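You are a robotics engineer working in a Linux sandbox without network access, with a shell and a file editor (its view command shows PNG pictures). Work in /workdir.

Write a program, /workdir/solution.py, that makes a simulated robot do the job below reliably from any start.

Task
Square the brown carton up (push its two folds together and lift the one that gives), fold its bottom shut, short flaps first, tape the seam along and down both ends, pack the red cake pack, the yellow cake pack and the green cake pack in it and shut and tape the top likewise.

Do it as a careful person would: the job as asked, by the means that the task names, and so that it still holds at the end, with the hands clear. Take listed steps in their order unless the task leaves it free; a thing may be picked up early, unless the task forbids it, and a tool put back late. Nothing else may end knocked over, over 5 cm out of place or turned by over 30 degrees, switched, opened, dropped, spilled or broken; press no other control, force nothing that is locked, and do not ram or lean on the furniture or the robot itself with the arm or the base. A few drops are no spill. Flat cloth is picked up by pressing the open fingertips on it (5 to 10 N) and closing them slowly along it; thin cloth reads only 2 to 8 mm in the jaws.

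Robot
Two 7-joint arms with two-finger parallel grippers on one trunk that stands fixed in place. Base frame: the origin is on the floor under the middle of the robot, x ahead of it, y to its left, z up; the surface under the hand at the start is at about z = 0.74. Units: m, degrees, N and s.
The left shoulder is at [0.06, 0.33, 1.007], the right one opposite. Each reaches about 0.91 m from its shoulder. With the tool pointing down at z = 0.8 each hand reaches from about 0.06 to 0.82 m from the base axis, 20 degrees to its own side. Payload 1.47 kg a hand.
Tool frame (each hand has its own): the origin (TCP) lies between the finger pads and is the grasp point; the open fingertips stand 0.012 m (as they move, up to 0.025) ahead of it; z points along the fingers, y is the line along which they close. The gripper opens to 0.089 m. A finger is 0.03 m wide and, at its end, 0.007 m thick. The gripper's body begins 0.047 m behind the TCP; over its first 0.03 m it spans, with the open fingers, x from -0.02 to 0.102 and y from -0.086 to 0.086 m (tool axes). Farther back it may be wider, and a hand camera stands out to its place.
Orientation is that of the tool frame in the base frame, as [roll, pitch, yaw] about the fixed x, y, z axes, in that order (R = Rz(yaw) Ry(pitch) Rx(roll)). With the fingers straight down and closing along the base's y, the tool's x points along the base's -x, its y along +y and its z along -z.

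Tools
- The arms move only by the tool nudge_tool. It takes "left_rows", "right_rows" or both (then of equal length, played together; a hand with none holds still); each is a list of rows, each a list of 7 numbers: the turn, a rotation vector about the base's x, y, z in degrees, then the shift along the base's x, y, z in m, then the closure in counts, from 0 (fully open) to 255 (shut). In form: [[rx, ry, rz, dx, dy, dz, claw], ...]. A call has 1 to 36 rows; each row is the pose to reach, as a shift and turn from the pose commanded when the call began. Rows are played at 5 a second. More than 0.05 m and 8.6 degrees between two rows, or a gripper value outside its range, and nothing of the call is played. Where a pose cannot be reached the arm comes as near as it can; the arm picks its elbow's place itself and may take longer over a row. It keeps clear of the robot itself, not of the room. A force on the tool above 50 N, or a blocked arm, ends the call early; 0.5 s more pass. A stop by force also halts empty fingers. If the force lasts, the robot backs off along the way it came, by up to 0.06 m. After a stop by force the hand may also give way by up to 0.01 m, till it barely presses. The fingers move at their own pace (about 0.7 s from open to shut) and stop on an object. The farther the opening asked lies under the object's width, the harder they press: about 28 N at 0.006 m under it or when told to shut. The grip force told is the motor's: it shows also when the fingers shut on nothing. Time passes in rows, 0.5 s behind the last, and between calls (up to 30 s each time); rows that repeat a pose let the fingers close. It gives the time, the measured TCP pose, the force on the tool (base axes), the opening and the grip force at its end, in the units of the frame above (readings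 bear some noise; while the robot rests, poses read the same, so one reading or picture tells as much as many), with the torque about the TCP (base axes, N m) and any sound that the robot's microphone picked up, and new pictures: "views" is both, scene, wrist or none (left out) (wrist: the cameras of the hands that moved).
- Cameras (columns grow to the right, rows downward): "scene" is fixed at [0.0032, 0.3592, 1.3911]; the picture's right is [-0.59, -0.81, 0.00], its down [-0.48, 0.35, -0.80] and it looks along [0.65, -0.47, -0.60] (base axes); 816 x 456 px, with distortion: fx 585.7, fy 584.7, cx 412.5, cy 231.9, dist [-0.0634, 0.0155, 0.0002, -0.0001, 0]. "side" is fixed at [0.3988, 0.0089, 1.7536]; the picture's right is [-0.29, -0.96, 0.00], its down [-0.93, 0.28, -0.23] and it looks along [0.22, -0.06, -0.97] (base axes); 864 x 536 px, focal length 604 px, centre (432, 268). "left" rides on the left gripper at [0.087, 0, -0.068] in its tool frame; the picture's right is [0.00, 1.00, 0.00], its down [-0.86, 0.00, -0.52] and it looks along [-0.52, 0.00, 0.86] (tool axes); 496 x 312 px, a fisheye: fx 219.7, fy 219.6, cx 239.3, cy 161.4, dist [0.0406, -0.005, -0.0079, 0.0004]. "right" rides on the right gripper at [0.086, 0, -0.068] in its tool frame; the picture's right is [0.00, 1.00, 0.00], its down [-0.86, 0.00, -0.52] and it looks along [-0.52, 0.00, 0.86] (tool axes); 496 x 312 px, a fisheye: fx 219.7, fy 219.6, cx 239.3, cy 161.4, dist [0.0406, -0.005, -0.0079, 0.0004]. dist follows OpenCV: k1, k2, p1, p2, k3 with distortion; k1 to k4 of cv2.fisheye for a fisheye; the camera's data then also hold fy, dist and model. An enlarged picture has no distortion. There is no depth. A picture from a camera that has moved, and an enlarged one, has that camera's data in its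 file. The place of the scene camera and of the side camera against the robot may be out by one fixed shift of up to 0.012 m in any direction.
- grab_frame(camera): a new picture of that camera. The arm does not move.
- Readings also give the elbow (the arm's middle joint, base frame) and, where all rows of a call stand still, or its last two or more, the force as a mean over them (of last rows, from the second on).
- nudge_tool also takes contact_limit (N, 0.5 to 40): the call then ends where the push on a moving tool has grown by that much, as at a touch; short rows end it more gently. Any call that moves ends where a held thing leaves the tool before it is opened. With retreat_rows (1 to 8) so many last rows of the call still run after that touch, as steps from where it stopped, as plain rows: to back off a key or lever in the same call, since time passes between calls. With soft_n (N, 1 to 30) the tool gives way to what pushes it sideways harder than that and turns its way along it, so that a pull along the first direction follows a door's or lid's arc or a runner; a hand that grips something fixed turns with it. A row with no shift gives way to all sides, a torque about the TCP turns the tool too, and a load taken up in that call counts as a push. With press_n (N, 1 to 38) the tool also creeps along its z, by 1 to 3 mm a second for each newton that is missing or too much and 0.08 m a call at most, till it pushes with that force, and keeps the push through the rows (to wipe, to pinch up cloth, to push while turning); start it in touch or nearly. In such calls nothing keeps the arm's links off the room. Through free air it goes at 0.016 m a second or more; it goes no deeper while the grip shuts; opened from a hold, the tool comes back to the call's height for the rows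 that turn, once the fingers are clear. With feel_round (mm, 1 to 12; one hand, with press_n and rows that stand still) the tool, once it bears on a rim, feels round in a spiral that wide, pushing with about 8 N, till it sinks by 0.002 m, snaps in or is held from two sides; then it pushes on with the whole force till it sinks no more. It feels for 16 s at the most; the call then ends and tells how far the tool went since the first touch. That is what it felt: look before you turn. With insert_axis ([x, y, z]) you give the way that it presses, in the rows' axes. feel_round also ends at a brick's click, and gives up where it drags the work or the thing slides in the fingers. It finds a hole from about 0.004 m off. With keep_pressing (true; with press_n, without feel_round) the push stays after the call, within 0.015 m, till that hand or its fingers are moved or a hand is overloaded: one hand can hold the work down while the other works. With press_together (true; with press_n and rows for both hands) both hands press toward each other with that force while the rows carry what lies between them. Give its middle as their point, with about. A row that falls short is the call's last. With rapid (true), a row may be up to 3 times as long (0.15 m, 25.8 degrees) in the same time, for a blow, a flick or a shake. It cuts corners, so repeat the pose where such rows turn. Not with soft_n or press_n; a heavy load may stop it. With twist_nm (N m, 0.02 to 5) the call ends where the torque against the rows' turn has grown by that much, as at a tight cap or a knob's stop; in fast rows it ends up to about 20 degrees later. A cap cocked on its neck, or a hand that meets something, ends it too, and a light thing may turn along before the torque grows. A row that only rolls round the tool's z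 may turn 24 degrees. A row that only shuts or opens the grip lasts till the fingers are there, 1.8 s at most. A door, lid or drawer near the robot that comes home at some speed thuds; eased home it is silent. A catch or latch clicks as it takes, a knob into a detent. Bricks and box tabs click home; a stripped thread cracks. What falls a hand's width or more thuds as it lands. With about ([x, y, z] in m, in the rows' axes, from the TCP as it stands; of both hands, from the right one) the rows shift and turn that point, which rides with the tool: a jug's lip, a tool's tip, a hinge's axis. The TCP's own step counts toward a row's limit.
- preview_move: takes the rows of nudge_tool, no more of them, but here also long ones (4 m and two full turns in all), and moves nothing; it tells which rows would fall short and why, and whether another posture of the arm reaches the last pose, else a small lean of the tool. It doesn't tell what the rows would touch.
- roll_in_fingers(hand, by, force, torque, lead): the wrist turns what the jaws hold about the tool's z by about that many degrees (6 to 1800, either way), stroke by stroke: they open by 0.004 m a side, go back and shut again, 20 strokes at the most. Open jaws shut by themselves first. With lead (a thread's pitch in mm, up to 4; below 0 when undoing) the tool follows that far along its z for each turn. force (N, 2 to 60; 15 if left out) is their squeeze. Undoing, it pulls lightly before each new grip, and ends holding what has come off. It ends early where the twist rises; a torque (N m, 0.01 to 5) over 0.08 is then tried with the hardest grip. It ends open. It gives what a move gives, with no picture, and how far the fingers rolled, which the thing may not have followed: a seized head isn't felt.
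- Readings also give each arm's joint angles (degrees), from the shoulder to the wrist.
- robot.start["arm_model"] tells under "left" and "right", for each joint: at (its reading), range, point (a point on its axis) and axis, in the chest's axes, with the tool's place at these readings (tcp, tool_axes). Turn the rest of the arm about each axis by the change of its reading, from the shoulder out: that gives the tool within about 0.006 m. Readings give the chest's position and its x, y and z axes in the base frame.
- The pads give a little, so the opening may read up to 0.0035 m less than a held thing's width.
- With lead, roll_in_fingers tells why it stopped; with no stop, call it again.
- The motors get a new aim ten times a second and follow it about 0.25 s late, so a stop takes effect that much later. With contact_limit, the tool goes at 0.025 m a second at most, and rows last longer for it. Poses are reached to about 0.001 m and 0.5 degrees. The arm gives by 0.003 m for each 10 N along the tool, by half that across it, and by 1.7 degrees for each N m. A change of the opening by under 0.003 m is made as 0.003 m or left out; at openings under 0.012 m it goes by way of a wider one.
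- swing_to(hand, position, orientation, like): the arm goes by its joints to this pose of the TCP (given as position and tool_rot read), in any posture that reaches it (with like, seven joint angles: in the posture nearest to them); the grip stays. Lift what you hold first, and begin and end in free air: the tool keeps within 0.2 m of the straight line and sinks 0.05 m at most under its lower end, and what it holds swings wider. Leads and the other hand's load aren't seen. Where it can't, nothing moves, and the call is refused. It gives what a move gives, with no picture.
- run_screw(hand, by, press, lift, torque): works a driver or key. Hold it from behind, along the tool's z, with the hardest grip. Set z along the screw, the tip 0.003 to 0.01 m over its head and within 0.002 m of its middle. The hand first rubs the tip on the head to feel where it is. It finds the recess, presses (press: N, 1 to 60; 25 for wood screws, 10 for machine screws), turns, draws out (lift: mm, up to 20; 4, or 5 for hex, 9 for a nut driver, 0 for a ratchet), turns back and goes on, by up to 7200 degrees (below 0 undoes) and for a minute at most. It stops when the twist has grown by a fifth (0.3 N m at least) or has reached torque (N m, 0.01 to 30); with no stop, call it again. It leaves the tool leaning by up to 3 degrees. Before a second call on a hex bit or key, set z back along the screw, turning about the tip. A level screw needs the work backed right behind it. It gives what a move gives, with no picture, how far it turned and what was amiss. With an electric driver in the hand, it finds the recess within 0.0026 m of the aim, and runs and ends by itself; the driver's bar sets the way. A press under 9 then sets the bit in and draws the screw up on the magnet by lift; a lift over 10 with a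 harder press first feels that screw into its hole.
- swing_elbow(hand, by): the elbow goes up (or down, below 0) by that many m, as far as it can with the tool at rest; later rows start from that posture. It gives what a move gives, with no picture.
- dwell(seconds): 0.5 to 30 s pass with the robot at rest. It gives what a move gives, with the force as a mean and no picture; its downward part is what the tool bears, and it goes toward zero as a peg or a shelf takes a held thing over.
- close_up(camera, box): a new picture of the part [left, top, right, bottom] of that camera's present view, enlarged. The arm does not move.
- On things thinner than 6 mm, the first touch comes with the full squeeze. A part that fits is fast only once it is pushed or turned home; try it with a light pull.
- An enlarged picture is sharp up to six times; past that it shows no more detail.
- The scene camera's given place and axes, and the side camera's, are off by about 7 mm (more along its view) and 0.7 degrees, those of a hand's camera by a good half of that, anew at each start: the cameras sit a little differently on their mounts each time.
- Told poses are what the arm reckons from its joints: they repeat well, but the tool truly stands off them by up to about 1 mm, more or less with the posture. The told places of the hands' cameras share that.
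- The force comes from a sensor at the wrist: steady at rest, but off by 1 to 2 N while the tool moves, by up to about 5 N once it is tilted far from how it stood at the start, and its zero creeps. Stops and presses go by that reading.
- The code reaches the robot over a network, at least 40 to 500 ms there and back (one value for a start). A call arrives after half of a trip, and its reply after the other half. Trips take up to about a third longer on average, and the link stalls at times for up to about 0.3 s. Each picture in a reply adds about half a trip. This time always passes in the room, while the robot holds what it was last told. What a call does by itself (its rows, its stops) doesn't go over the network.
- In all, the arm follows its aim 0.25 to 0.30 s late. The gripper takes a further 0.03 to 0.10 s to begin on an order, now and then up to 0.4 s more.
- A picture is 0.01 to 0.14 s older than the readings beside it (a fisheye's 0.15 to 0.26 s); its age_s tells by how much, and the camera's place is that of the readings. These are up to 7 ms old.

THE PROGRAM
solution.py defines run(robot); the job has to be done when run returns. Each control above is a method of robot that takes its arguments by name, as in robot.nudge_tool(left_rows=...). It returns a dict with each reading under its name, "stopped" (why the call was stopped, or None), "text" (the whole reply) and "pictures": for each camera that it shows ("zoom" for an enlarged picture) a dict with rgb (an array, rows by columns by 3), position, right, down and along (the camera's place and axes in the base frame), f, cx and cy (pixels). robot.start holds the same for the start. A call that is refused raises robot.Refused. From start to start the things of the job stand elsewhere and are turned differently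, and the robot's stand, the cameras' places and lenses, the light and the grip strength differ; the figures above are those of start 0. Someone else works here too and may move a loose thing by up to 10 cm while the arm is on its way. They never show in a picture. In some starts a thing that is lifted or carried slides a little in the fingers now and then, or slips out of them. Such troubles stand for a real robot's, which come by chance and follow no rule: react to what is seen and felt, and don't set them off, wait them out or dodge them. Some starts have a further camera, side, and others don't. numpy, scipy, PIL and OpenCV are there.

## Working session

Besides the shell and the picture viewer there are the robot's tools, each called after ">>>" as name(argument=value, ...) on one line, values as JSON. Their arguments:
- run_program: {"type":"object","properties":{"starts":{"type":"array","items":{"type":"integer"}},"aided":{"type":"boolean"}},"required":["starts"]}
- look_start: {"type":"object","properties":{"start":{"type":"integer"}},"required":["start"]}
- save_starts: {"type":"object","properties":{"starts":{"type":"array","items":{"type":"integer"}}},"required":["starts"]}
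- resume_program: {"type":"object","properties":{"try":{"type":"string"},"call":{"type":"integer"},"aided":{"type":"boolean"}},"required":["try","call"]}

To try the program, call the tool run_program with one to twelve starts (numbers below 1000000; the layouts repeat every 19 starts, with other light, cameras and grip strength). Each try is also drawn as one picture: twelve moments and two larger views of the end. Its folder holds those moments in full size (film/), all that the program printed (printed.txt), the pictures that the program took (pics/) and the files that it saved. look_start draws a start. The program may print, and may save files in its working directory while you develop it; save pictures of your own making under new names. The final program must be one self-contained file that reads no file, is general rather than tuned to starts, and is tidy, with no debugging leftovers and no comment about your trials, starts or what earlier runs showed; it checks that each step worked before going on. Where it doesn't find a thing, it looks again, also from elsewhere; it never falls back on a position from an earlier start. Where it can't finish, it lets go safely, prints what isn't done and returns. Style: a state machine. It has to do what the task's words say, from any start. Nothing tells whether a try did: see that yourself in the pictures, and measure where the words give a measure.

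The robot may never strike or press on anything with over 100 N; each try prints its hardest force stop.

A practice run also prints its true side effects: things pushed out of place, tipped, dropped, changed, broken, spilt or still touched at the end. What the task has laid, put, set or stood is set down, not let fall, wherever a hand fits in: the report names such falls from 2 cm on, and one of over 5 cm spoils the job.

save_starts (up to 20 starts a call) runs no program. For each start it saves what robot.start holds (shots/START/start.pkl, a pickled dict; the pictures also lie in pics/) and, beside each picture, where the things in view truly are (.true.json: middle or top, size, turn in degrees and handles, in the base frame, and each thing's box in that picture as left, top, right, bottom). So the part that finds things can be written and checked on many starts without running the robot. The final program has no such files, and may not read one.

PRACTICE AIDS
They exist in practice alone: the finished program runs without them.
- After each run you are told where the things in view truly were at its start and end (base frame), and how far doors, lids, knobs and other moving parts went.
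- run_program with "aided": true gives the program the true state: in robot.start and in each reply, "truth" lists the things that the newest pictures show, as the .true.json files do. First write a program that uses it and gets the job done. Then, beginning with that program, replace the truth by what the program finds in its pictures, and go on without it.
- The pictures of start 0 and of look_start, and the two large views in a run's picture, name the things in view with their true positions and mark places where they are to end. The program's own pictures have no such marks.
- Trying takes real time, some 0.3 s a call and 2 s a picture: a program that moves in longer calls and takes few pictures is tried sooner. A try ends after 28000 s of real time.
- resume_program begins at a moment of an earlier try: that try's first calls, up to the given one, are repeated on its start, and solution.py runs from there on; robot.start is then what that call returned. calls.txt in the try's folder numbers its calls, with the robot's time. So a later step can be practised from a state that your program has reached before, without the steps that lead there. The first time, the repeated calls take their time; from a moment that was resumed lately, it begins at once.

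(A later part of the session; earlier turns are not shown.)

```bash
cd /workdir; sed -n 40,200p runs/053_start15/log.txt | cut -c1-900; ls runs/053_start15; tail -12 runs/053_start15/calls.txt | cut -c1-600
```

```text
      [686] nudge t=1168 R[ 0.454 -0.133  1.062] F[ 0.  -1.4  5.5] w0.0220 g22 heard=rip, rip
      [687] nudge t=1169 R[ 0.454 -0.132  1.062] F[-0.5 -1.3  3.9] w0.0220 g22 
      [688] nudge t=1173 R[ 0.41  -0.031  1.043] F[ 0.1 -1.1  3.1] w0.0220 g22 heard=rip, rip, rip
      [689] nudge t=1177 R[0.373 0.053 1.012] F[-0.4 -0.9  4. ] w0.0220 g22 heard=rip, rip
      [690] nudge t=1180 R[0.365 0.074 1.004] F[-0.2 -0.6 -2.9] w0.0220 g22 
      [691] nudge t=1181 R[0.366 0.07  1.004] F[-0.9 -0.5 -3.3] w0.0220 g22 
      [692] nudge t=1182 R[0.368 0.066 1.004] F[ 0.2 -0.3 -2.4] w0.0220 g22 
      [693] nudge t=1183 R[0.369 0.063 1.004] F[-1.1  1.6 -3.6] w0.0220 g22 
      [694] nudge t=1184 R[0.37  0.061 1.003] F[-2.1  4.2 -2.9] w0.0224 g22 heard=rip
      [695] nudge t=1185 R[0.37  0.06  1.004] F[-3.1  4.2 -2.9] w0.0224 g21 
      [696] nudge t=1186 R[0.371 0.059 1.004] F[-2.5  4.6 -3. ] w0.0224 g22 
      [697] nudge t=1187 R[0.371 0.058 1.004] F[-2.6  4.9 -2.8] w0.0227 g22 
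      [698] nudge t=1189 R[0.371 0.058 0.961] F[-1.6  3.6 -3.1] w0.0227 g22 heard=rip, snap, rip
      [699] nudge t=1190 R[0.371 0.058 0.961] F[-1.8  3.6 -2.9] w0.0227 g22 
TEXT {'right_rows': 15} [  0.      0.      0.     -0.017   0.038   0.1   255.   ] time_s: 1190.1
left_position: [0.513, -0.0985, 0.8597]
left_tool_rot: [-179.1, -60.9, -107.0]
left_force: [-2.1, 4.9, 19.9]
left_torque: [-0.07, 0.13, -0.05]
left_width: 0.0108
left_finger_force: 0.9
left_joint angles: [-27.2, 68.7, 70.2, 106.7, -0.6, 30.7, -89.0]
left_elbow: [0.331, 0.4139, 1.0969]
right_position: [0.3713, 0.0576, 0.9608]
right_tool_rot: [-126.8, 27.7, -124.6]
right_force: [-1.8, 3.6, -2.9]
right_torque: [1.02, 0.59, -0.07]
right_width: 0.0227
right_finger_force: 22.1
right_joint angles: [-70.6, -43.2, 135.3, 93.0, 144.8, -57.7, 52.9]
right_elbow: [0.0193, -0.1029, 1.195]
right hand out of reach, approached as far as the arm can: row 1 (row 1: the arm would meet the other arm; short by 0.007 m and 0.0 degrees)
right joints allow a turn about the tool's z of: [0.0, -240.0]
chest position: [-0.0003, 0.0003, 1.007]
chest axes: [[1.0, 0.0, 0.0004], [0.0, 1.0, -0.0003], [-0. ['stopped', 'text', 'time_s', 'left_position', 'left_tool_rot', 'left_force', 'left_torque', 'left_width', 'left_finger_force', 'left_joint angles', 'left_elbow', 'right_position', 'right_tool_rot', 'right_force', 'right_torque', 'right_width', 'right_finger_force', 'right_joint angles', 'right_elbow', 'right hand out of reach, approached as far as the arm can', "right joints allow a turn about the tool's z of", 'chest position', 'chest axes', 'pictures']
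      [700] nudge t=1192 R[0.371 0.057 0.991] F[-2.   3.6 -3.8] w0.0231 g22 heard=snap, rip
TEXT {'right_rows': 3} [  0.     0.     0.     0.     0.     0.03 255.  ] time_s: 1191.6
left_position: [0.513, -0.0985, 0.8597]
left_tool_rot: [-179.1, -60.9, -107.0]
left_force: [-2.1, 4.6, 19.4]
left_torque: [-0.11, 0.11, -0.02]
left_width: 0.0108
left_finger_force: 1.1
left_joint angles: [-27.2, 68.7, 70.2, 106.7, -0.6, 30.7, -89.0]
left_elbow: [0.331, 0.4139, 1.0969]
right_position: [0.3715, 0.0568, 0.9905]
right_tool_rot: [-126.8, 27.8, -124.5]
right_force: [-2.0, 3.6, -3.8]
right_torque: [0.99, 0.59, -0.13]
right_width: 0.0231
right_finger_force: 22.1
right_joint angles: [-72.1, -39.3, 137.2, 91.7, 142.1, -61.0, 51.5]
right_elbow: [0.028, -0.1142, 1.2091]
right joints allow a turn about the tool's z of: [150.0, -240.0]
chest position: [-0.0003, 0.0003, 1.007]
chest axes: [[1.0, 0.0, 0.0004], [0.0, 1.0, -0.0002], [-0.0004, 0.0002, 1.0]]
heard: snap, rip ['stopped', 'text', 'time_s', 'left_position', 'left_tool_rot', 'left_force', 'left_torque', 'left_width', 'left_finger_force', 'left_joint angles', 'left_elbow', 'right_position', 'right_tool_rot', 'right_force', 'right_torque', 'right_width', 'right_finger_force', 'right_joint angles', 'right_elbow', "right joints allow a turn about the tool's z of", 'chest position', 'chest axes', 'heard', 'pictures']
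      [701] nudge t=1193 L[ 0.524 -0.093  0.899] F[0.2 0.3 0.7] w0.0100 g0 
TEXT {'left_rows': 4} 0 time_s: 1193.1
left_position: [0.5236, -0.093, 0.899]
left_tool_rot: [180.0, -60.1, -106.2]
left_force: [0.2, 0.3, 0.7]
left_torque: [0.07, -0.03, -0.03]
left_width: 0.01
left_finger_force: 0.1
left_joint angles: [-28.4, 64.6, 72.5, 104.9, 0.4, 34.9, -85.7]
left_elbow: [0.3231, 0.4149, 1.118]
right_position: [0.3733, 0.055, 0.9906]
right_tool_rot: [-125.7, 27.1, -124.2]
right_force: [-1.0, 0.5, -3.5]
right_torque: [0.55, 0.34, -0.02]
right_width: 0.0224
right_finger_force: 21.8
right_joint angles: [-72.3, -39.9, 137.3, 91.4, 141.9, -61.5, 51.0]
right_elbow: [0.028, -0.112, 1.207]
left joints allow a turn about the tool's z of: [120.0, -60.0]
chest position: [-0.0, 0.0001, 1.007]
chest axes: [[1.0, 0.0, 0.0], [0.0, 1.0, 0.0], [0.0, 0.0, 1.0]] ['stopped', 'text', 'time_s', 'left_position', 'left_tool_rot', 'left_force', 'left_torque', 'left_width', 'left_finger_force', 'left_joint angles', 'left_elbow', 'right_position', 'right_tool_rot', 'right_force', 'right_torque', 'right_width', 'right_finger_force', 'right_joint angles', 'right_elbow', "left joints allow a turn about the tool's z of", 'chest position', 'chest axes', 'pictures']
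== return_gun call 701 t=1193 cpu=4
== end call 701 t=1193 cpu=4 Carton[ 0.471 -0.167][-66.3  90.   90.   90.   90.   90. ] q0.00/0 red[ 0.503 -0.236 23.516] q0.74/52 yellow[ 0.441 -0.094 23.394] q0.58/55 green[ 0.472 -0.165 23.394] q0.77/38 Leaflet[  0.807  -0.258 -88.998] q0.74/645 [-0.005  0.005 -0.005  0.004 -0.001  0.002] [-0.    -0.003 -0.004  0.002  0.001 -0.006] {'surveys': 1, 'slides': 2, 'drags': 1, 'shears': 1, ('strips', 0): 1, 'spreads': 1, ('grasps', 'red'): 1, ('pushes', 1): 1, ('grasps', 'yellow'): 1, ('pushes', 2): 1, ('grasps', 'green'): 2}
calls.txt
dump.pkl
film
film.png
log.txt
pics
printed.txt
solution.py
690 1179.8 s nudge_tool
691 1180.8 s nudge_tool
692 1181.9 s nudge_tool
693 1183.0 s nudge_tool
694 1183.9 s nudge_tool
695 1184.8 s nudge_tool
696 1185.8 s nudge_tool
697 1186.7 s nudge_tool
698 1189.2 s nudge_tool
699 1190.1 s nudge_tool
700 1191.6 s nudge_tool
701 1193.1 s nudge_tool
```

```bash
cd /workdir; cat runs/0[45]*/log.txt | grep -o "[a-z ]*short[a-z ]*=.\{0,140\}" | sed 's/[0-9.]\+/N/g' | sort | uniq -c | sort -rn | head; sed -n 1,420p dev/f_job.py
```

```text
# ---------------------------------------------------------------------------------------------- the job

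def flap_pose(carton, flap, angle, R, claw, face=1, aside=0.0, radius=0.062):
    """The pose with the fingertips on a flap's outer face (1) or inner face (-1), when it is folded in by that angle."""
    hinge, inward = carton.hinge(flap)
    up, normal = Z * cos(angle) + inward * sin(angle), face * (Z * sin(angle) - inward * cos(angle))
    return tips_on(hinge + aside * carton.level_axes()[0] + radius * up + normal * BOARD / 2, normal, R, claw)


def footprints(places, length, width):
    """Points all over a rectangle (from and to, along its own x and y), for each place x, y, yaw of it."""
    u, v = (a.ravel() for a in np.meshgrid(np.linspace(*length, 7), np.linspace(*width, 5)))
    x, y, yaw = np.asarray(places, float).T[..., None]
    return np.stack([x + u * cos(yaw) - v * sin(yaw), y + u * sin(yaw) + v * cos(yaw), TABLE + 0.01 + 0 * (x + u)], -1)


class Seam:
    """The way of the gun's roller: up the right wall of a shut carton, along its top and down its left wall.

    A station on it is how far ahead of the top's middle the roller is, how high over it, and the gun's rake."""
    WALL, TAIL, FORCE = LENGTH / 2 + BOARD + Gun.ROLLER_RADIUS, 0.052, 6.5

    def __init__(self, carton, gun, first_rake):
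        self.gun, self.ahead = gun, -carton.level_axes()[0]
        self.top = carton.middle() + (LONG_HINGE + BOARD / 2) * Z
        self.up = [(-self.WALL, z, first_rake) for z in (-self.TAIL, -0.005)]
        self.over = [(s, Gun.ROLLER_RADIUS, np.interp(s, [-0.104, 0.104], [first_rake, 43]))
                     for s in (-0.104, -0.07, -0.035, 0.01, 0.06, 0.104)]
        self.down = [(self.WALL, z, 43) for z in (-0.009, -self.TAIL)]

    def point(self, s, z):
        return self.top + s * self.ahead + z * Z

    def pose(self, station, ahead=0.0, up=0.0):
        """The pose of the hand that has the roller at a station, or that far off it."""
        s, z, rake = station
        axes = np.column_stack([-self.ahead * cos(rake) - Z * sin(rake), Z * cos(rake) - self.ahead * sin(rake),
                                np.cross(Z, self.ahead)])
        return self.gun.hand_for(axes, self.point(s + ahead, z + up) - axes @ Gun.ROLLER)

    def give(self, station, inward):
        """How far the roller yields to one newton, most of it by twisting the wrist."""
        lever = np.cross(self.point(*station[:2]) - self.pose(station).p, inward)
        return 0.0003 + 0.03 * lever @ lever

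    def route(self):
        return [self.pose(self.up[0], -0.05, 0.01), self.pose(self.up[0], -0.02), *map(self.pose, self.up + self.over + self.down),
                self.pose(self.down[1], 0.02, 0.04), self.pose(self.down[1], 0.025, 0.1)]


class Job:
    """The state machine. Each state does one step, checks it, and names the next state."""
    TRIES, VISITS = 4, 25
    DIP = 62  # how steeply the gun hangs from its handle's end
    SLAB = box([0.5, 0, TABLE / 2], EYE, [1.6, 2.4, TABLE])
    NOWHERE = (-3, 0, -90)

    def __init__(self, robot):
        self.hands = Hands(robot)
        self.cameras = {h: Camera() for h in HANDS}
        self.carton = Carton(False, False, *self.NOWHERE, 2, give=(0, 0))
        self.packs = [Pack(colour, *self.NOWHERE) for colour in PACKS]
        self.gun, self.leaflet, self.table = Gun(*self.NOWHERE), Leaflet(*self.NOWHERE), None
        self.held = None  # what a hand carries
        self.slipped = None  # what has left the jaws and has yet to be seen to
        self.home = None  # the pose from which the last thing was taken
        self.former = []  # the carton as it was before a turn that may have failed
        self.packed = {}  # for each colour in the carton, how far to the right of the middle that pack lies
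        self.ends_taped, self.count = 0, collections.Counter()

    def run(self, state='survey'):
        visits, troubles = collections.Counter(), collections.Counter()
        while state != 'done':
            visits[state] += 1
            if visits[state] > self.VISITS or max(troubles.values(), default=0) >= self.TRIES:
                return self.give_up()
            try:
                state = getattr(self, state)()
            except (Trouble, self.hands.robot.Refused) as trouble:
                print(f'{state}: {trouble}')
                troubles[state, self.ends_taped, len(self.packed)] += 1
                self.hands.effort = 1 + max(troubles.values()) // 2
                state = 'survey' if state == 'survey' else 'recover'
        print('The carton is packed, and taped at both ends.')

    # ------------------------------------------------------------------------------------------ after a trouble

    def withdraw(self):
        """Lift both hands clear. Jaws that have closed on what they are not to carry let go of it first."""
        hands, ways = self.hands, {}
        clear = corners(self.carton.bulk())[:, 2].max() + 0.05
        if self.held and not self.gripping():
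            self.slipped, self.held.tool = self.held.thing, hands.pose(self.held.hand)
            self.unload(*self.held.pose())
        for hand in HANDS:
            if hands.squeezes(hand) and not len(hands.load[hand]):
                hands.grip(hand, claw_for(hands.width(hand) + 0.02))
            balls, aim = hands.balls(hand), hands.aim[hand]
            rise = clear - (balls[:, 2] - balls[:, 3]).min()
            if rise > 0:
                ways[hand] = [shifted(aim, z * Z - 0.015 * aim.R[:, 2]) for z in (0, rise)]
        if ways:
            hands.move(0.06, **ways)

    def recover(self):
        """Draw back, and put down what is held."""
        self.withdraw()
        if self.held:
            self.put_back()
        return 'find_gun' if self.slipped is self.gun else 'find_pack' if self.slipped else 'take_stock'

    def find_pack(self):
        self.look(self.carton, tilts=(0, 8))
        self.look(self.slipped, any_shape=True)
        self.note_pack(self.slipped)
        self.slipped = None
        return 'take_stock'

    def find_gun(self):
        """Look from several sides how the gun lies after a fall, and whether it is back in its place."""
        gun, views = self.gun, []
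        for bearings in ((50, 80), (110, 130), (165, 195), (-70, -100), (0, 25)):
            try:
                self.watch(0.42, (0, 15, 30), right=(gun.middle(), bearings))
            except Trouble:
                continue
            views += self.views('right')
            if len(views) >= 3:
                self.notice(views, gun)
                guesses = gun.guesses(views)
                for guess in guesses:
                    adjust([guess], views, self.others(gun))
                guesses = [guess for guess in guesses if guess.quality > 0.42 and guess.seen > 60 and guess.settle()]
                if guesses:
                    gun.become(max(guesses, key=Thing.merit))
                    break
        else:
            raise Trouble('the tape gun is not to be seen')
        (axes, origin), (home_axes, home) = gun.pose(), self.home
        if np.linalg.norm(origin - home) > 0.022 or Rotation.from_matrix(axes.T @ home_axes).magnitude() > 0.25:
            on_rim = abs(axes[2, 2]) < 0.35 and (origin + axes @ Gun.ROLL)[2] < TABLE + 0.07
            return 'topple_gun' if on_rim and self.count['topples'] < 3 else 'fetch_gun'
        gun.become(Gun(*gun.numbers[:3]))
        self.slipped = None
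        return 'take_stock'

    def topple_gun(self):
        """Push over a gun that stands on its roll: onto its side plate, if there is room on that side."""
        hands, gun, (axes, origin) = self.hands, self.gun, self.gun.pose()
        top, out = origin + axes @ Gun.ROLL + 0.03 * Z, -unit(axes[:, 2] * [1, 1, 0])
        landing = top + 0.1 * out - 0.05 * Z
        if min(inside(landing, self.table), distance(landing, self.others(gun))) < 0.035:
            out = -out

        def push(facing, tilt):
            R = frame(lean(heading(facing), tilt), heading(facing))
            return [Pose(top + s * out + z * Z - R[:, 2] * fingertip(255), R, 255)
                    for s, z in ((-0.06, 0.07), (-0.06, 0), (0.03, 0), (0.03, 0.07))]

        self.count['topples'] += 1
        way = hands.plan('right', itertools.product(range(0, 360, 30), (0, -15, 15, -30, 30)), push, self.room(gun),
                         [gun.bulk()] * 4)
        self.approach(right=way)
        hands.move(0.05, touch=8, right=way.poses[1:])
        return 'find_gun'

    def fetch_gun(self):
        """Bring the fallen gun back to its place: level if it can be had so, else hanging from its handle's end.

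        If it cannot be had either way, it is first slid round."""
        hands, gun, (axes, origin) = self.hands, self.gun, self.gun.pose()
        if axes[2, 2] > cos(30) and self.gun_grasps():
            self.pick_up(self.firm_grip(), self.gun_grasps()[0], 255)
            self.put_back()
            return 'find_gun'
        roll = 90 * np.rint(bearing([axes[2, 2], -axes[2, 1]]) / 90)
        slope = -np.degrees(np.arcsin(axes[2, 0]))
        dips = np.linspace(slope, max(slope, self.DIP), 5)

        def grip(pitch, side):
            return Held(gun, 'right', Gun.HANDLE - 0.038 * X, pitch + slope, side, roll, True)

        def take(*how):
            arc = grip(*how).arc(axes, origin, dips, 50)
            return [shifted(arc[0], 0.1 * Z), shifted(arc[0], 0.05 * Z), *arc, shifted(arc[-1], 0.08 * Z)]

        options = list(itertools.product((-25, -10, 5, 15, 30, 40), (-1, 1)))
        takes = hands.plans('right', options, take, self.room(gun), seeds=40)
        lays = hands.plans('right', options, lambda *how: self.way_down(grip(*how).pivoted(dips[-1] - slope), self.DIP),
                           self.room(gun), seeds=40)
        pairs = [(one, other) for one in takes for other in lays if one.option == other.option]
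        if not pairs:
            swivel = np.clip(wrap(bearing(self.home[0][:, 0]) - gun.numbers[2]), -70, 70)
            hub = (origin + axes @ Gun.ROLL) * [1, 1, 0] + (TABLE + 0.056) * Z
            self.drag('right', gun, hub, [*(0.3 * gun.numbers[:2] + 0.7 * self.home[1][:2]), gun.numbers[2] + swivel], 9, 130)
            return 'find_gun'
        way = max(pairs, key=lambda pair: pair[0].score + pair[1].score)[0]
        self.pick_up(grip(*way.option), way, 255)
        self.held = self.held.pivoted(dips[-1] - slope)
        self.feel()
        self.put_back()
        return 'find_gun'

    def take_stock(self):
        """See what shape the carton is in, and go on from there."""
        self.look(self.carton, any_shape=True)
        carton, self.former = self.carton, []
        angle, short, long = carton.numbers[3], carton.numbers[4:6].min(), carton.numbers[6:].min()
        if not carton.standing:
            if angle < 10:
                self.carton = Carton(False, False, *carton.numbers[:3], 2, give=(0, 0))
                return 'make_room'
            return 'turn_over' if carton.is_shut() else 'square' if angle < 60 else 'true_up'
        if self.astray():
            self.carry(Carton(True, carton.other_end_shut, *self.work_spot(), angle, carton.numbers[4:]), 0)
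            return 'take_stock'
        if carton.other_end_shut and len(self.packed) < len(self.packs):
            return 'spread_flaps'
        return 'check_tape' if carton.is_shut() else 'fold_short' if short < 45 else 'fold_long' if long < 25 else 'take_gun'

    def give_up(self):
        """Let go safely, and tell what is not done."""
        for step in (self.withdraw, self.put_back, self.withdraw):
            try:
                if self.held or step == self.withdraw:
                    step()
            except (Trouble, self.hands.robot.Refused) as trouble:
                print(f'letting go: {trouble}')
        steps = {'squaring the carton up': self.carton.numbers[3] > 80, 'shutting and taping its bottom': self.ends_taped,
                 **{f'packing the {pack.name}': pack.colour in self.packed for pack in self.packs},
                 'shutting and taping its top': self.ends_taped == 2,
                 'putting down what is held': not self.held, 'seeing to what has slipped': not self.slipped}
        print('Not done:', ', '.join(step for step, done in steps.items() if not done))

    # ------------------------------------------------------------------------------------------ looking

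    def loose(self):
        return [thing for thing in (self.carton, *self.packs, self.gun) if not (self.held and self.held.thing is thing)]

    def others(self, *but):
        """The boxes of all that stands on the table."""
        return [b for thing in (*self.loose(), self.leaflet) if thing not in but for b in thing.bulk()]

    def room(self, *but):
        """The boxes for the arms to keep clear of."""
        return [self.SLAB, *self.others(*but, *self.contents())]

    def park(self, hand):
        """Move an arm out of the other's way."""
        side = Y if hand == 'left' else -Y
        way = self.hands.plan(hand, itertools.product((0.35, 0.45), (0.36, 0.45), range(0, 360, 45)), lambda x, y, facing: [
            Pose(x * X + y * side + (TABLE + 0.28) * Z, frame(-Z, heading(facing)), 0)], self.room(),
            beside=[self.hands.balls(OTHER[hand])])
        self.hands.travel(hand, way, self.room())

    def approach(self, **ways):
        """Bring the hands to where their ways begin, one after the other. An arm that is in the way steps aside."""
        def gap(hand):
            swept = ways[hand].balls[:1] if OTHER[hand] in ways else ways[hand].balls
            return ball_gap(np.vstack(swept), self.hands.balls(OTHER[hand])).min()

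        order = sorted(ways, key=gap, reverse=True)
        if gap(order[0]) < 0.02:
            self.park(OTHER[order[0]])
        for hand in order:
            self.hands.travel(hand, ways[hand], self.room())

    def watch(self, away=0.38, tilts=(10, 20), **sights):
        """Bring hands' cameras to look at points, each from one of some bearings, counted from ahead round its own side."""
        def plans(hand, target, bearings):
            def make(round_by, tilt):
                out = heading(round_by if hand == 'left' else -round_by)
                R = frame(lean(out, tilt), out)
                return [Pose(target - R @ [0.087 - away * sin(19), 0, away * cos(19) - 0.068], R, 0)]

            ways = self.hands.plans(hand, itertools.product(bearings, tilts), make, self.room())
            require(ways, f'the {hand} hand cannot get to look there')
            return ways

        ways = {hand: plans(hand, *sight) for hand, sight in sights.items()}
        self.approach(**(self.hands.pair(ways['left'], ways['right']) if len(ways) == 2 else {h: w[0] for h, w in ways.items()}))

    def views(self, *hands):
        self.hands.wait(0.5)
        balls = np.vstack([self.hands.balls(h) for h in HANDS])
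        return [View(self.hands.call('grab_frame', camera=h)['pictures'][h], self.cameras[h], balls) for h in hands]

    def sight(self, views, thing, reach=0.15, shapes=()):
        """The thing as these views show it best, in its own shape or one of the others."""
        return max((locate(shape, views, self.others(thing), self.table, reach) for shape in (thing, *shapes)), key=Thing.merit)

    def notice(self, views, but):
        """Note if things other than that one are plainly somewhere else."""
        for thing in self.loose():
            if thing not in (but, self.slipped, *self.contents()):
                sighting = self.sight(views, thing)
                if sighting.found() and sighting.quality > 0.7 and sighting.apart_from(thing):
                    thing.become(sighting)

    def look(self, thing, hands=HANDS, bearings=(90, 120, 150), tilts=(10, 20), any_shape=False):
        """Find where a thing is now, if need be from other sides."""
        for round_by, away, reach in ((bearings, 0.38, 0.15), ((40, 60, 175), 0.44, 9.0), ((100, 135), 0.52, 9.0)):
            self.watch(away, tilts, **{hand: (thing.middle(), round_by) for hand in hands})
            views = self.views(*hands)
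            self.notice(views, thing)
            shapes = thing.shapes() + self.former * (thing is self.carton) if any_shape else ()
            sighting = self.sight(views, thing, reach, shapes)
            if sighting.found():
                thing.become(sighting)
                return views
        raise Trouble(f'the {thing.name} is not to be seen')

    def confirm(self, thing, *hands):
        """Make sure that a thing is still where it was when the hands set out."""
        views, nearby = self.views(*hands), copy.copy(thing)
        nearby.spread = np.array([0.002, 0.002, 1, *thing.spread[3:]])
        adjust([nearby], views, self.others(thing), (6, 3, 3))
        sighting = self.sight(views, thing)
        if sighting.quality < nearby.quality + 0.1:
            sighting.numbers, sighting.quality, sighting.seen = nearby.numbers, nearby.quality, nearby.seen
        if sighting.found() and sighting.apart_from(thing):
            thing.become(sighting)
            raise Trouble(f'the {thing.name} has moved')
        require(sighting.seen < 25 or sighting.quality > 0.35, f'the {thing.name} is not where it was')

    def survey(self):
        """Look over the table from all sides, find the things, and learn how the cameras sit on the hands."""
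        views, further = self.views(*HANDS), 0.08 * self.count['surveys']
        self.count['surveys'] += 1
        for bearings, left, right in (((80, 100), 0.12, -0.3), ((10, 30), 0.05, -0.35), ((-80, -100), 0.2, -0.5)):
            x = 0.55 + further * (bearings[0] != 10)
            self.watch(0.45, (0, 8), left=(np.array([x, left, TABLE]), bearings), right=(np.array([x, right, TABLE]), bearings))
            views += self.views(*HANDS)
        self.table = self.hands.table = Plan(views).table()
        for thing in (*self.loose(), self.leaflet):
            thing.become(self.sight(views, thing, 9.0))
        adjust(self.loose(), views, self.leaflet.bulk(), (8, 5, 3, 3), list(self.cameras.values()))
        adjust([self.leaflet], views, self.others(self.leaflet))
        require(all(thing.found() for thing in self.loose()), 'not all things are found')
        return 'make_room'

    # ------------------------------------------------------------------------------------------ holding

    def gripping(self):
        hands, held = self.hands, self.held
        return hands.squeezes(held.hand) and abs(hands.width(held.hand) - held.width) < 0.005

    def unload(self, axes, origin):
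        """Note that the held thing has left the hand in this pose."""
        self.held.thing.numbers = np.array([*origin[:2], bearing(axes[:, 0]), *0 * self.held.thing.numbers[3:]])
        self.hands.load[self.held.hand], self.held = (), None

    def pick_up(self, held, way, claw):
        """Go down round a thing along the first three poses of a way, close the jaws on it, and lift it along the rest."""
        hands, hand, thing = self.hands, held.hand, held.thing
        self.approach(**{hand: way})
        self.confirm(thing, hand)
        hands.move(0.08, **{hand: way.poses[1:2]})
        require(not hands.move(0.03, touch=6, **{hand: way.poses[2:3]}), f'the fingers do not go down round the {thing.name}')
        hands.grip(hand, claw)
        require(abs(hands.width(hand) - held.width) < 0.005, f'the {thing.name} is not between the jaws')
        self.held, hands.load[hand] = held, held.balls()
        if thing is not self.slipped:
            self.home = thing.pose()
        hands.move(0.06, **{hand: [pose._replace(claw=claw) for pose in way.poses[3:]]})
        require(self.gripping(), f'the {thing.name} has left the jaws')

    def feel(self):
        """See how the held thing sits in the jaws."""
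        hands, held = self.hands, self.held
        require(self.gripping(), f'the {held.thing.name} has left the jaws')
        with hands.laden(held.hand, ()):
            views = self.views(held.hand)
        held.tool, held.squeezed = hands.pose(held.hand), hands.width(held.hand)
        if held.hangs:
            fit = max((held.pivoted(angle) for angle in range(-45, 46, 3)), key=lambda fit: fit.roll_shown(*views))
        else:
            adjust([fit := held.pivoted(0)], views, [], (16, 10, 5, 3, 3))
        if fit.roll_shown(*views) > 0.3 if held.hangs else fit.found():
            held.become(fit)
        hands.load[held.hand] = held.balls()

    def way_down(self, held, dip):
        """For the hanging gun: onto its nose, and drawn out till it lies in its place, or leans so that it tips there."""
        axes, origin = self.home
        tilted = axes @ turn(X, -50 * abs(held.rolled[2, 1]))
        axes, origin = tilted, origin + (axes - tilted) @ Gun.ROLL
        origin = origin + (TABLE - corners(placed([b for _, b in held.parts()], axes, origin))[:, 2].min()) * Z
        arc = held.arc(axes, origin, np.linspace(dip, 1, 7), 255)
        return [shifted(arc[0], 0.07 * Z), *arc]

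    def put_back(self):
        """Set the held thing down where it was taken from."""
        hands, held, (axes, origin) = self.hands, self.held, self.home
        hand, claw = held.hand, hands.aim[held.hand].claw

        def level():
            return [held.hand_for(axes, origin, claw, z) for z in (0.045, 0.015, 0)]

        for _ in range(3):
            with hands.laden(hand, ()):
                ways = hands.plans(hand, [()], (lambda: self.way_down(held, self.DIP)) if held.hangs else level,
                                   self.room(), seeds=80)
            self.approach(**{hand: hands.handiest(hand, ways, hands.joints(hand), self.room())})
            pivot = held.numbers[2]
            self.feel()
            if abs(held.numbers[2] - pivot) < 12:
                break
        if held.hangs:
            nose = held.pose()[0][:, 0] @ (axes @ [[1, 0], [0, 0], [0, -1]])
            hands.move(0.05, touch=15, **{hand: [pose._replace(R=hands.aim[hand].R) for pose in self.way_down(held, bearing(nose))]})
            require(hands.aim[hand].p[2] < TABLE + 0.09, 'the tape gun does not lie down')
        else:
            hands.move(0.06, **{hand: level()[1:2]})
            require(hands.shift(hand, -0.027 * Z, 0.02, touch=3), f'the table is not felt under the {held.thing.name}')
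        self.unload(axes, origin)
        hands.grip(hand, claw_for(held.width + (0.05 if held.hangs else 0.025)))
        hands.shift(hand, 0.1 * Z)
```

```bash
cd /workdir; sed -n 420,760p dev/f_job.py
```

```text
        hands.shift(hand, 0.1 * Z)

    # ------------------------------------------------------------------------------------------ making room

    def reach(self, hand, points):
        return np.linalg.norm((points - self.hands.arms[hand].shoulder)[..., :2], axis=-1)

    def work_spot(self, pack_weight=10):
        """Where the carton is to stand: near to both shoulders, turned so that the gun can run along its seam."""
        places = np.array(list(itertools.product(np.arange(0.4, 0.72, 0.01), np.arange(-0.32, 0, 0.01), (-65, -72))))
        base, around = (footprints(places, length, width) for length, width in (((-0.11, 0.11), (-0.085, 0.085)),
                                                                               ((-0.15, 0.15), (-0.13, 0.13))))
        cost = (np.hypot(places[:, 0] - 0.46, 0.8 * (places[:, 1] + 0.12)) + 0.001 * np.abs(places[:, 2] + 72)
                + 20 * shortfall(inside(base, self.table).min(1), -0.005)
                + 5 * shortfall(distance(around, self.others(self.carton, *self.packs)).min(1), 0.05)
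                + pack_weight * shortfall(distance(around, [p.bulk()[0] for p in self.packs if p.colour not in self.packed]).min(1), 0.015))
        return places[cost.argmin()]

    def astray(self):
        """Whether the standing carton is off its spot. The more trouble there has been, the less is allowed."""
        x, y, yaw = (self.carton.numbers[:3] - self.work_spot()) * min(self.hands.effort, 2)
        return np.hypot(x, y) > 0.036 or abs(yaw) > 10

    def drag(self, hand, thing, point, goal, force, claw):
        """Set the fingertips on a point of a thing and slide it to a new x, y and yaw."""
        hands, origin = self.hands, thing.pose()[1] * [1, 1, 0]

        def make(facing, tilt):
            R, poses = frame(lean(heading(facing), tilt), heading(facing)), []
            for f, z in ((0, 0.07), (0, 0.006), (0.33, 0), (0.67, 0), (1, 0), (1, 0.07)):
                spin = turn(Z, f * (goal[2] - thing.numbers[2]))
                at = origin + f * ([*goal[:2], 0] - origin) + spin @ (point - origin)
                poses.append(tips_on(at + z * Z, Z, spin @ R, claw))
            return poses

        way = hands.plan(hand, itertools.product(range(0, 360, 30), (0, -15, 15, -30, 30, -45, 45)), make, self.room(thing))
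        self.approach(**{hand: way})
        self.confirm(thing, hand)
        hands.move(0.08, **{hand: way.poses[1:2]})
        down = (hands.press(hand, -Z, force, hands.force(hand)) - 0.006) * -Z
        hands.move(0.07, **{hand: [shifted(pose, down) for pose in way.poses[2:5]]})
        hands.move(0.1, **{hand: way.poses[5:]})
        thing.numbers = np.array([*goal, *thing.numbers[3:]])

    def slide_pack(self, pack, amiss):
        """Slide a pack to the nearest free place at which nothing is amiss with the points of its footprint."""
        shifts = np.array(list(itertools.product(np.arange(-0.26, 0.2, 0.01), np.arange(-0.15, 0.26, 0.01), [0])))
        half, others = pack.size[:2] / 2, self.others(pack)
        bodies = [footprints(pack.numbers + f * shifts, (-half[0], half[0]), (-half[1], half[1])) for f in (0.2, 0.4, 0.6, 0.8, 1)]
        gaps = np.array([distance(body, others).min(1) for body in bodies])
        cost = (np.linalg.norm(shifts, axis=1) + 6 * amiss(bodies[-1]) + 5 * shortfall(gaps.min(0), 0.008)
                + 3 * shortfall(gaps[-1], 0.03) + 20 * shortfall(inside(bodies[-1], self.table).min(1), 0.02))
        top = pack.middle() + Z * pack.size[2] / 2
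        hand = 'left' if self.reach('left', top) < self.reach('right', top) + 0.12 else 'right'
        self.count['slides'] += 1
        self.drag(hand, pack, top, pack.numbers + shifts[cost.argmin()], 3.5, 200)
        self.look(pack, [hand])

    def make_room(self):
        """Clear the packs off the spot where the carton is to stand."""
        x, y, yaw = self.work_spot(pack_weight=1)
        zone = [box([x, y, TABLE], turn(Z, yaw), [0.30, 0.26, 0.1])]
        in_way = [pack for pack in self.packs if distance(corners(pack.bulk()), zone).min() < 0.005]
        if not in_way or self.count['slides'] >= 3:
            return 'bring_carton'
        self.slide_pack(in_way[0], lambda body: shortfall(distance(body, zone).min(1), 0.03))
        return 'make_room'

    def bring_carton(self):
        """Slide the flat carton to where both hands can get at its folds."""
        carton, spot = self.carton, self.work_spot()
        now = carton.numbers[:3]
        places = np.array([now, *itertools.product(np.arange(0.38, 0.68, 0.015), np.arange(-0.26, 0.05, 0.015), range(-110, -64, 5))])
        sheet, folds = footprints(places, (-0.105, 0.265), (-0.127, 0.127)), footprints(places, (-0.15, 0.32), (-0.04, 0.04))
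        halfway = footprints((places + now) / 2, (-0.105, 0.265), (-0.127, 0.127))
        others = self.others(carton)
        cost = (0.3 * np.linalg.norm(places[:, :2] - spot[:2], axis=1) + 0.001 * np.abs(places[:, 2] + 85)
                + 5 * shortfall(inside(folds, self.table).min(1), 0.01) + 3 * shortfall(inside(sheet, self.table).min(1), -0.03)
                + 3 * shortfall(0.58 - self.reach('left', folds[:, 14]), 0) + 3 * shortfall(0.58 - self.reach('right', folds[:, 20]), 0)
                + 3 * shortfall(distance(sheet, others).min(1), 0.015) + 3 * shortfall(distance(folds, others).min(1), 0.015)
                + 2 * shortfall(distance(halfway, others).min(1), 0.004))
        if cost[0] < cost.min() + 0.04 or self.count['drags'] >= 3:
            return 'square'
        self.count['drags'] += 1
        self.drag('right', carton, carton.middle() * [1, 1, 0] + (TABLE + 0.012) * Z, places[cost.argmin()], 6, 0)
        self.look(carton)
        return 'bring_carton'

    # ------------------------------------------------------------------------------------------ squaring up

    def lying_point(self, x, z):
        """A point over the middle line of the lying carton's lower wall."""
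        return np.array([*self.carton.numbers[:2], TABLE + z]) + x * self.carton.level_axes()[0]

    def sheared(self, angle):
        return Carton(False, False, *self.carton.numbers[:3], angle).boxes()

    def top_wall_pose(self, R, angle, height, x=-0.03):
        """The pose with the fingertips this high over the upper wall, when the side walls stand at that angle."""
        return tips_on(self.lying_point(x + WIDTH * cos(angle), 2 * BOARD + WIDTH * sin(angle) + height), Z, R, 140)

    def shear(self, R, begin, end, seconds, x=-0.03):
        """With the left fingertips on the upper wall, draw it over till the side walls stand at an angle, and back."""
        hands = self.hands
        along = self.carton.level_axes()[0]
        height = hands.aim['left'].p[2] - self.top_wall_pose(R, begin, 0).p[2]

        def arc(first, last):
            return [shifted(self.top_wall_pose(R, a, 0, x), height * (along * cos(a) + Z * sin(a)))
                    for a in np.linspace(first, last, 10)]

        hands.move(0.08, left=arc(begin, end))
        hands.wait(seconds)
        hands.move(0.08, left=arc(end, 95 if end > 90 else 85))
        hands.shift('left', 0.05 * Z, 0.05)

    def square(self):
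        """Push the two folds together and lift the one that gives, then draw the walls over so that they stay up."""
        hands, (along, _) = self.hands, self.carton.level_axes()
        flat = self.carton.numbers[3] < 10
        begin = 0 if flat else self.carton.numbers[3]
        angles = np.linspace(max(begin, 15), 90, 16)

        def at_fold(hand, angle, inward=None, height=0.0):
            inward = np.interp(angle, [10, 20, 30, 45, 60], [1, 0.8, 0.55, 0.25, 0.15]) if inward is None else inward
            if hand == 'left':
                R = frame(lean(-along, np.interp(angle, [55, 90], [7, 22])), -along)
                return edge_at(self.lying_point(-LENGTH / 2 + 0.013 * inward, np.interp(angle, [55, 90], [0.002, 0.024]) + height), R, -1, 140)
            R = frame(lean(along, np.interp(angle, [10, 45, 90], [12, 20, 25])), -along)
            return edge_at(self.lying_point(LENGTH / 2 + WIDTH * cos(angle) - 0.01 * inward, 0.002 + WIDTH * sin(angle) + height), R, 1, 140)

        on_top = frame(lean(-along, 33), -along)
        over = [shifted(at_fold('left', 90), -0.03 * along + 0.02 * Z), shifted(self.top_wall_pose(on_top, 93, 0.03), -0.13 * along),
                self.top_wall_pose(on_top, 93, 0.03), self.top_wall_pose(on_top, 93, 0.005)]
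        ways = {}
        for hand, then in (('left', over + [self.top_wall_pose(on_top, 135, 0)]), ('right', [])):
            poses = [at_fold(hand, begin, -0.7, 0.09), at_fold(hand, begin, -0.7, 0.01), *(at_fold(hand, a) for a in angles[::5]), *then]
            ways[hand] = hands.plan(hand, [()], lambda: poses, self.room(self.carton), seeds=80)
        self.approach(**ways)
        self.confirm(self.carton, *HANDS)
        hands.move(0.1, **{h: ways[h].poses[1:2] for h in HANDS})
        zero = hands.force('right')
        if flat:
            for hand in HANDS:
                require(hands.shift(hand, -0.02 * Z, 0.01, touch=3), 'the table is not felt beside the fold')
            left, right = (shifted(hands.aim[h], z * Z) for h, z in zip(HANDS, (0.0003, 0.003)))
            hands.move(0.02, left=[shifted(left, s * along) for s in (0, 0.009, 0.015, 0.024)],
                       right=[shifted(right, z * Z - s * along) for s, z in ((0, 0), (0.007, 0), (0.011, 0), (0.018, 0.02))])
            require(hands.push('right', -along, zero) > 2, 'the folds are not felt between the hands')
        else:
            hands.move(0.03, left=[at_fold('left', begin, -0.7)], right=[at_fold('right', begin, -0.7, -0.004)])
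        hands.move(0.08, **{h: [at_fold(h, a) for a in angles[:5]] for h in HANDS})
        require(1 < hands.push('right', -along, zero) < 18, 'the fold does not give')
        hands.move(0.08, **{h: [at_fold(h, a) for a in angles[5:]] for h in HANDS})
        hands.move(0.12, left=over)
        hands.press('left', -Z, 4, hands.force('left'))
        hands.move(0.1, right=[shifted(hands.aim['right'], s * along + z * Z) for s, z in ((0.005, 0.005), (0.01, 0.01), (0.11, 0.09))])
        self.shear(on_top, 93, 133, 4)
        self.carton = Carton(False, False, *self.carton.numbers[:3], 82, give=(20, 2))
        return 'true_up'

    def true_up(self):
        """Draw the walls over, one way or the other, till they rest at right angles."""
        hands, carton = self.hands, self.carton
        self.look(carton)
        angle, (along, _) = carton.numbers[3], carton.level_axes()
        if abs(angle - 90) < 2.5 + 0.7 * self.count['shears']:
            return 'turn_over'
        self.count['shears'] += 1
        end, x = (135, -0.03) if angle < 90 else (62, 0.03)

        def make(facing, tilt):
            out = turn(Z, facing) @ -along
            R = frame(lean(out, tilt), out)
            return [self.top_wall_pose(R, a, z, x) for a, z in ((angle, 0.05), (angle, 0.005), (90, 0), (end, 0))]

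        way = hands.plan('left', itertools.product((0, -25, 25, 50), (20, 33, 45)), make, self.room(carton),
                         [self.sheared(a) for a in (angle, angle, 90, end)])
        self.approach(left=way)
        self.confirm(carton, 'left')
        hands.move(0.08, left=way.poses[1:2])
        hands.press('left', -Z, 4, hands.force('left'))
        self.shear(way.poses[0].R, angle, end, min(3 * self.count['shears'] ** 2, 30) if end > 90 else 1, x)
        carton.numbers[3] = 90
        return 'true_up'

    # ------------------------------------------------------------------------------------------ turning over

    def carry(self, after, tip):
        """Take the carton between both hands by its end walls, tip its top away by that angle, and set it down."""
        hands, carton = self.hands, self.carton
        along, boxes, begin, end = carton.level_axes()[0], carton.boxes(), carton.middle(), after.middle()
        high, lift = (TABLE + 0.175, 0.02) if tip else (begin[2] + 0.006, 0.004)

        def stage(f, z):
            spin = turn(Z, f * (after.numbers[2] - carton.numbers[2])) @ turn(along, -tip * f)
            return np.array([*(begin + f * (end - begin))[:2], z]), spin

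        stages = [(stage(0, begin[2]), gap) for gap in (0.045, 0.012, -0.005)]
        stages += [(stage(f, np.interp(f, [0, 0.3, 0.7, 1], [begin[2] + lift, high, high, end[2] + lift + 0.005])), -0.005)
                   for f in (0, 0.1, 0.2, 0.3, 0.5, 0.7, 0.8, 0.9, 1)]
        stages += [(stage(1, end[2] + z), gap) for z, gap in ((0.008, -0.005), (-0.001, -0.005), (-0.001, 0.012), (0.01, 0.045))]
        near = [placed(boxes, spin, at - spin @ begin) for (at, spin), _ in stages]
        ways = {}
        for hand, out in zip(HANDS, (-along, along)):
            def make(raised, begun, side):
                up = turn(along, begun) @ Z
                R = frame(-out * cos(raised) - up * sin(raised), side * up)
                grip = edge_at(out * (LENGTH / 2 + BOARD) + 0.008 * up, R, side, 85)
                return [Pose(at + spin @ (grip.p + gap * out), spin @ R, 85) for (at, spin), gap in stages]

            options = itertools.product((25, 35, 45, 55, 63), (15, 30, 45, 60, 70, 80) if tip else (-20, 0, 20), (-1, 1))
            ways[hand] = hands.plan(hand, options, make, self.room(carton), near)
        self.approach(**ways)
        self.confirm(carton, *HANDS)

        def both(speed, part):
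            hands.move(speed, **{h: ways[h].poses[part] for h in HANDS})

        def squeeze(along):
            return hands.push('left', along, zeros['left']) + hands.push('right', -along, zeros['right'])

        both(0.1, slice(1, 2))
        zeros = {h: hands.force(h) for h in HANDS}
        both(0.03, slice(2, 3))
        require(squeeze(along) > 5, 'the carton is not felt between the hands')
        self.carton, self.former = after, [carton]
        both(0.09, slice(3, -3))
        require(squeeze(after.level_axes()[0]) > 5, 'the carton has left the hands')
        self.former = []
        both(0.02, slice(-3, -2))
        both(0.03, slice(-2, -1))
        both(0.1, slice(-1, None))

    def turn_over(self):
        """A quarter turn: first to stand bottom up, then to lie on its side again, and at last to stand upright."""
        carton, (x, y, yaw) = self.carton, self.work_spot()
        if carton.standing:
            self.carry(Carton(False, False, x, y, yaw - 15, carton.numbers[3], (90,) * 4, give=(2, 2)), 90)
            self.look(self.carton)
            return 'turn_over'
        self.carry(Carton(True, carton.is_shut(), x, y, yaw, 180 - carton.numbers[3]), 90)
        return 'spread_flaps' if carton.is_shut() else 'fold_short'

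    # ------------------------------------------------------------------------------------------ flaps

    def expect(self, flaps, give):
        """Note the angles at which the flaps should be now, and by how much they may be off."""
        self.carton = Carton(True, self.carton.other_end_shut, *self.carton.numbers[:4], flaps, (2, give))

    def fold_short(self):
        """Push both short flaps in at once, well past level, so that they stay low."""
        hands, carton = self.hands, self.carton
        self.look(carton)
        along, across = carton.level_axes()
        headroom = carton.hinge(LEFT)[0][2] - max([TABLE, *(corners(p.boxes())[:, 2].max() for p in self.contents())])
        first = min(carton.numbers[4:6].min(), 0) - 18
        deepest = 90 + np.degrees(np.arcsin(min((headroom - 0.008) / FLAP, sin(34))))
        angles = (first, 0, 30, 60, 90, deepest)

        def path(hand, angles, early, late, nearer, facing):
            flap, out = (LEFT, -along) if hand == 'left' else (RIGHT, along)
            return [flap_pose(carton, flap, a, frame(lean(out, np.interp(a, [60, 130], [early, late]), -across, nearer),
                                                     turn(Z, facing) @ out), 225) for a in angles]

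        ways = hands.pair(*(hands.plans(hand, itertools.product((20, 35), (10, 20, 30), (0, 15, 30), (0, -40, 40, -80, 80)),
                                        lambda *option: path(hand, angles, *option), self.room(carton),
                                        [carton.folded(a + 8) for a in angles]) for hand in HANDS))
        paths = {h: path(h, np.linspace(first, deepest, 15), *ways[h].option) for h in HANDS}
        self.approach(**ways)
        self.confirm(carton, *HANDS)
        zeros = {h: hands.force(h) for h in HANDS}
        hands.move(0.08, **paths)
        hands.wait(6)
        felt = [np.linalg.norm(hands.force(h) - zeros[h]) for h in HANDS]
        hands.move(0.1, **{h: [*paths[h][-2:5:-1], shifted(paths[h][6], 0.07 * Z)] for h in HANDS})
        self.expect((65, 65, *carton.numbers[6:]), (8, 8, 4, 4))
        require(min(felt) > 1.2, 'a short flap was not felt')
        return 'fold_long'

    def fold_long(self):
        """The right hand holds the short flaps down while the left folds the near flap; then it folds the far one."""
        hands, carton = self.hands, self.carton
        self.look(carton)
        (along, across), room = carton.level_axes(), self.room(carton)
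        hinges = (carton.hinge(LEFT)[0] + carton.hinge(RIGHT)[0]) / 2

        def crosswise(z, toward):
            return frame(z, np.cross(along, z) * np.sign(np.cross(along, z) @ toward))

        def hold(right, far, side, offset):
            R = crosswise(lean(along, right, across, far), side * across)
            p = hinges + offset * across + Z * (0.004 - 0.05 * sin(right)) - R[:, 2] * fingertip(0)
            return [Pose(p - back * R[:, 2], R, 0) for back in (0.11, 0.05, -0.008)]

        swung = [carton.folded(115, a)[8 + NEAR] for a in (30, 60, 90)]
        holders = hands.plans('right', itertools.product((0, 8), (-8, 0, 8, 16), (-1, 1), (0.025, 0.035, 0.045)), hold, room,
                              [carton.folded(115)] * 2 + [[*carton.folded(115), *swung]])
        begin = carton.numbers[4 + NEAR]
        by_edge = not carton.other_end_shut
        angles = np.linspace(begin if by_edge else begin - 15, 90, 11)

        def fold_near(nearer, left, aside):
            R, (hinge, inward) = crosswise(lean(-across, nearer, -along, left), -across), carton.hinge(NEAR)
            poses = [flap_pose(carton, NEAR, a, R, 255, aside=aside) for a in angles]
            if by_edge:
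                for k, a in enumerate(angles):
                    edge = hinge + aside * along + (Z * cos(a) + inward * sin(a)) * (FLAP - np.interp(a, [25, 45], [0.004, 0.002]))
                    poses[k] = shifted(poses[k], np.interp(a, [40, 65], [1, 0]) * (edge - R[:, 2] * fingertip(255) - poses[k].p))
            return [shifted(poses[0], 0.03 * Z if by_edge else -0.03 * across), *poses]

        folders = hands.plans('left', itertools.product((20, 30, 40), (0, 10, 20, 30, 40), (0, -0.02)), fold_near, room,
                              [carton.folded(100, max(a, begin) + 3) for a in (begin, *angles)])
        folder, holder = hands.pair(folders, holders).values()
        far_angles = np.linspace(carton.numbers[4 + FAR] - 15, 90, 9)

        def fold_far(farther, right, facing):
            R = frame(lean(across, farther, along, right), turn(Z, facing) @ across)
            poses = [flap_pose(carton, FAR, a, R, 225, aside=folder.option[2]) for a in far_angles]
            return [shifted(poses[0], np.interp(far_angles[0], [-45, -15], [0.027, 0.008]) * across), *poses]

        closer = hands.plan('right', itertools.product((-10, 0, 10, 20), (0, 15, 30, 45), (0, -45, -90, -135, 45)), fold_far, room,
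                            [carton.folded(90, 90, max(a, far_angles[0] + 15) + 5) for a in (-90, *far_angles)],
                            [folder.balls[-1]] * 10)
        self.approach(left=folder, right=holder)
        self.confirm(carton, *HANDS)
        zeros = {h: hands.force(h) for h in HANDS}
        hands.move(0.08, right=holder.poses[1:])
        require(hands.push('right', -Z, zeros['right']) > 1.2, 'the short flaps are not felt under the right hand')
        hands.move(0.05, left=folder.poses[1:])
        hands.move(0.1, right=holder.poses[1::-1])
        hands.press('left', -Z, 9, zeros['left'])
        hands.travel('right', closer, [*room, *carton.folded(90, 90)])
        zeros['right'] = hands.force('right')
        hands.move(0.06, right=closer.poses[1:])
        hands.press('right', -Z, 7, zeros['right'])
        hands.wait(10)
        hands.move(0.1, **{h: [shifted(hands.aim[h], z * Z + c * s * across) for z, c in ((0.04, 0.015), (0.08, 0.05), (0.12, 0.06))]
                           for h, s in zip(HANDS, (-1, 1))})
        self.expect((87, 87, 50, 50), (2, 2, 15, 15))
        return 'take_gun'
```

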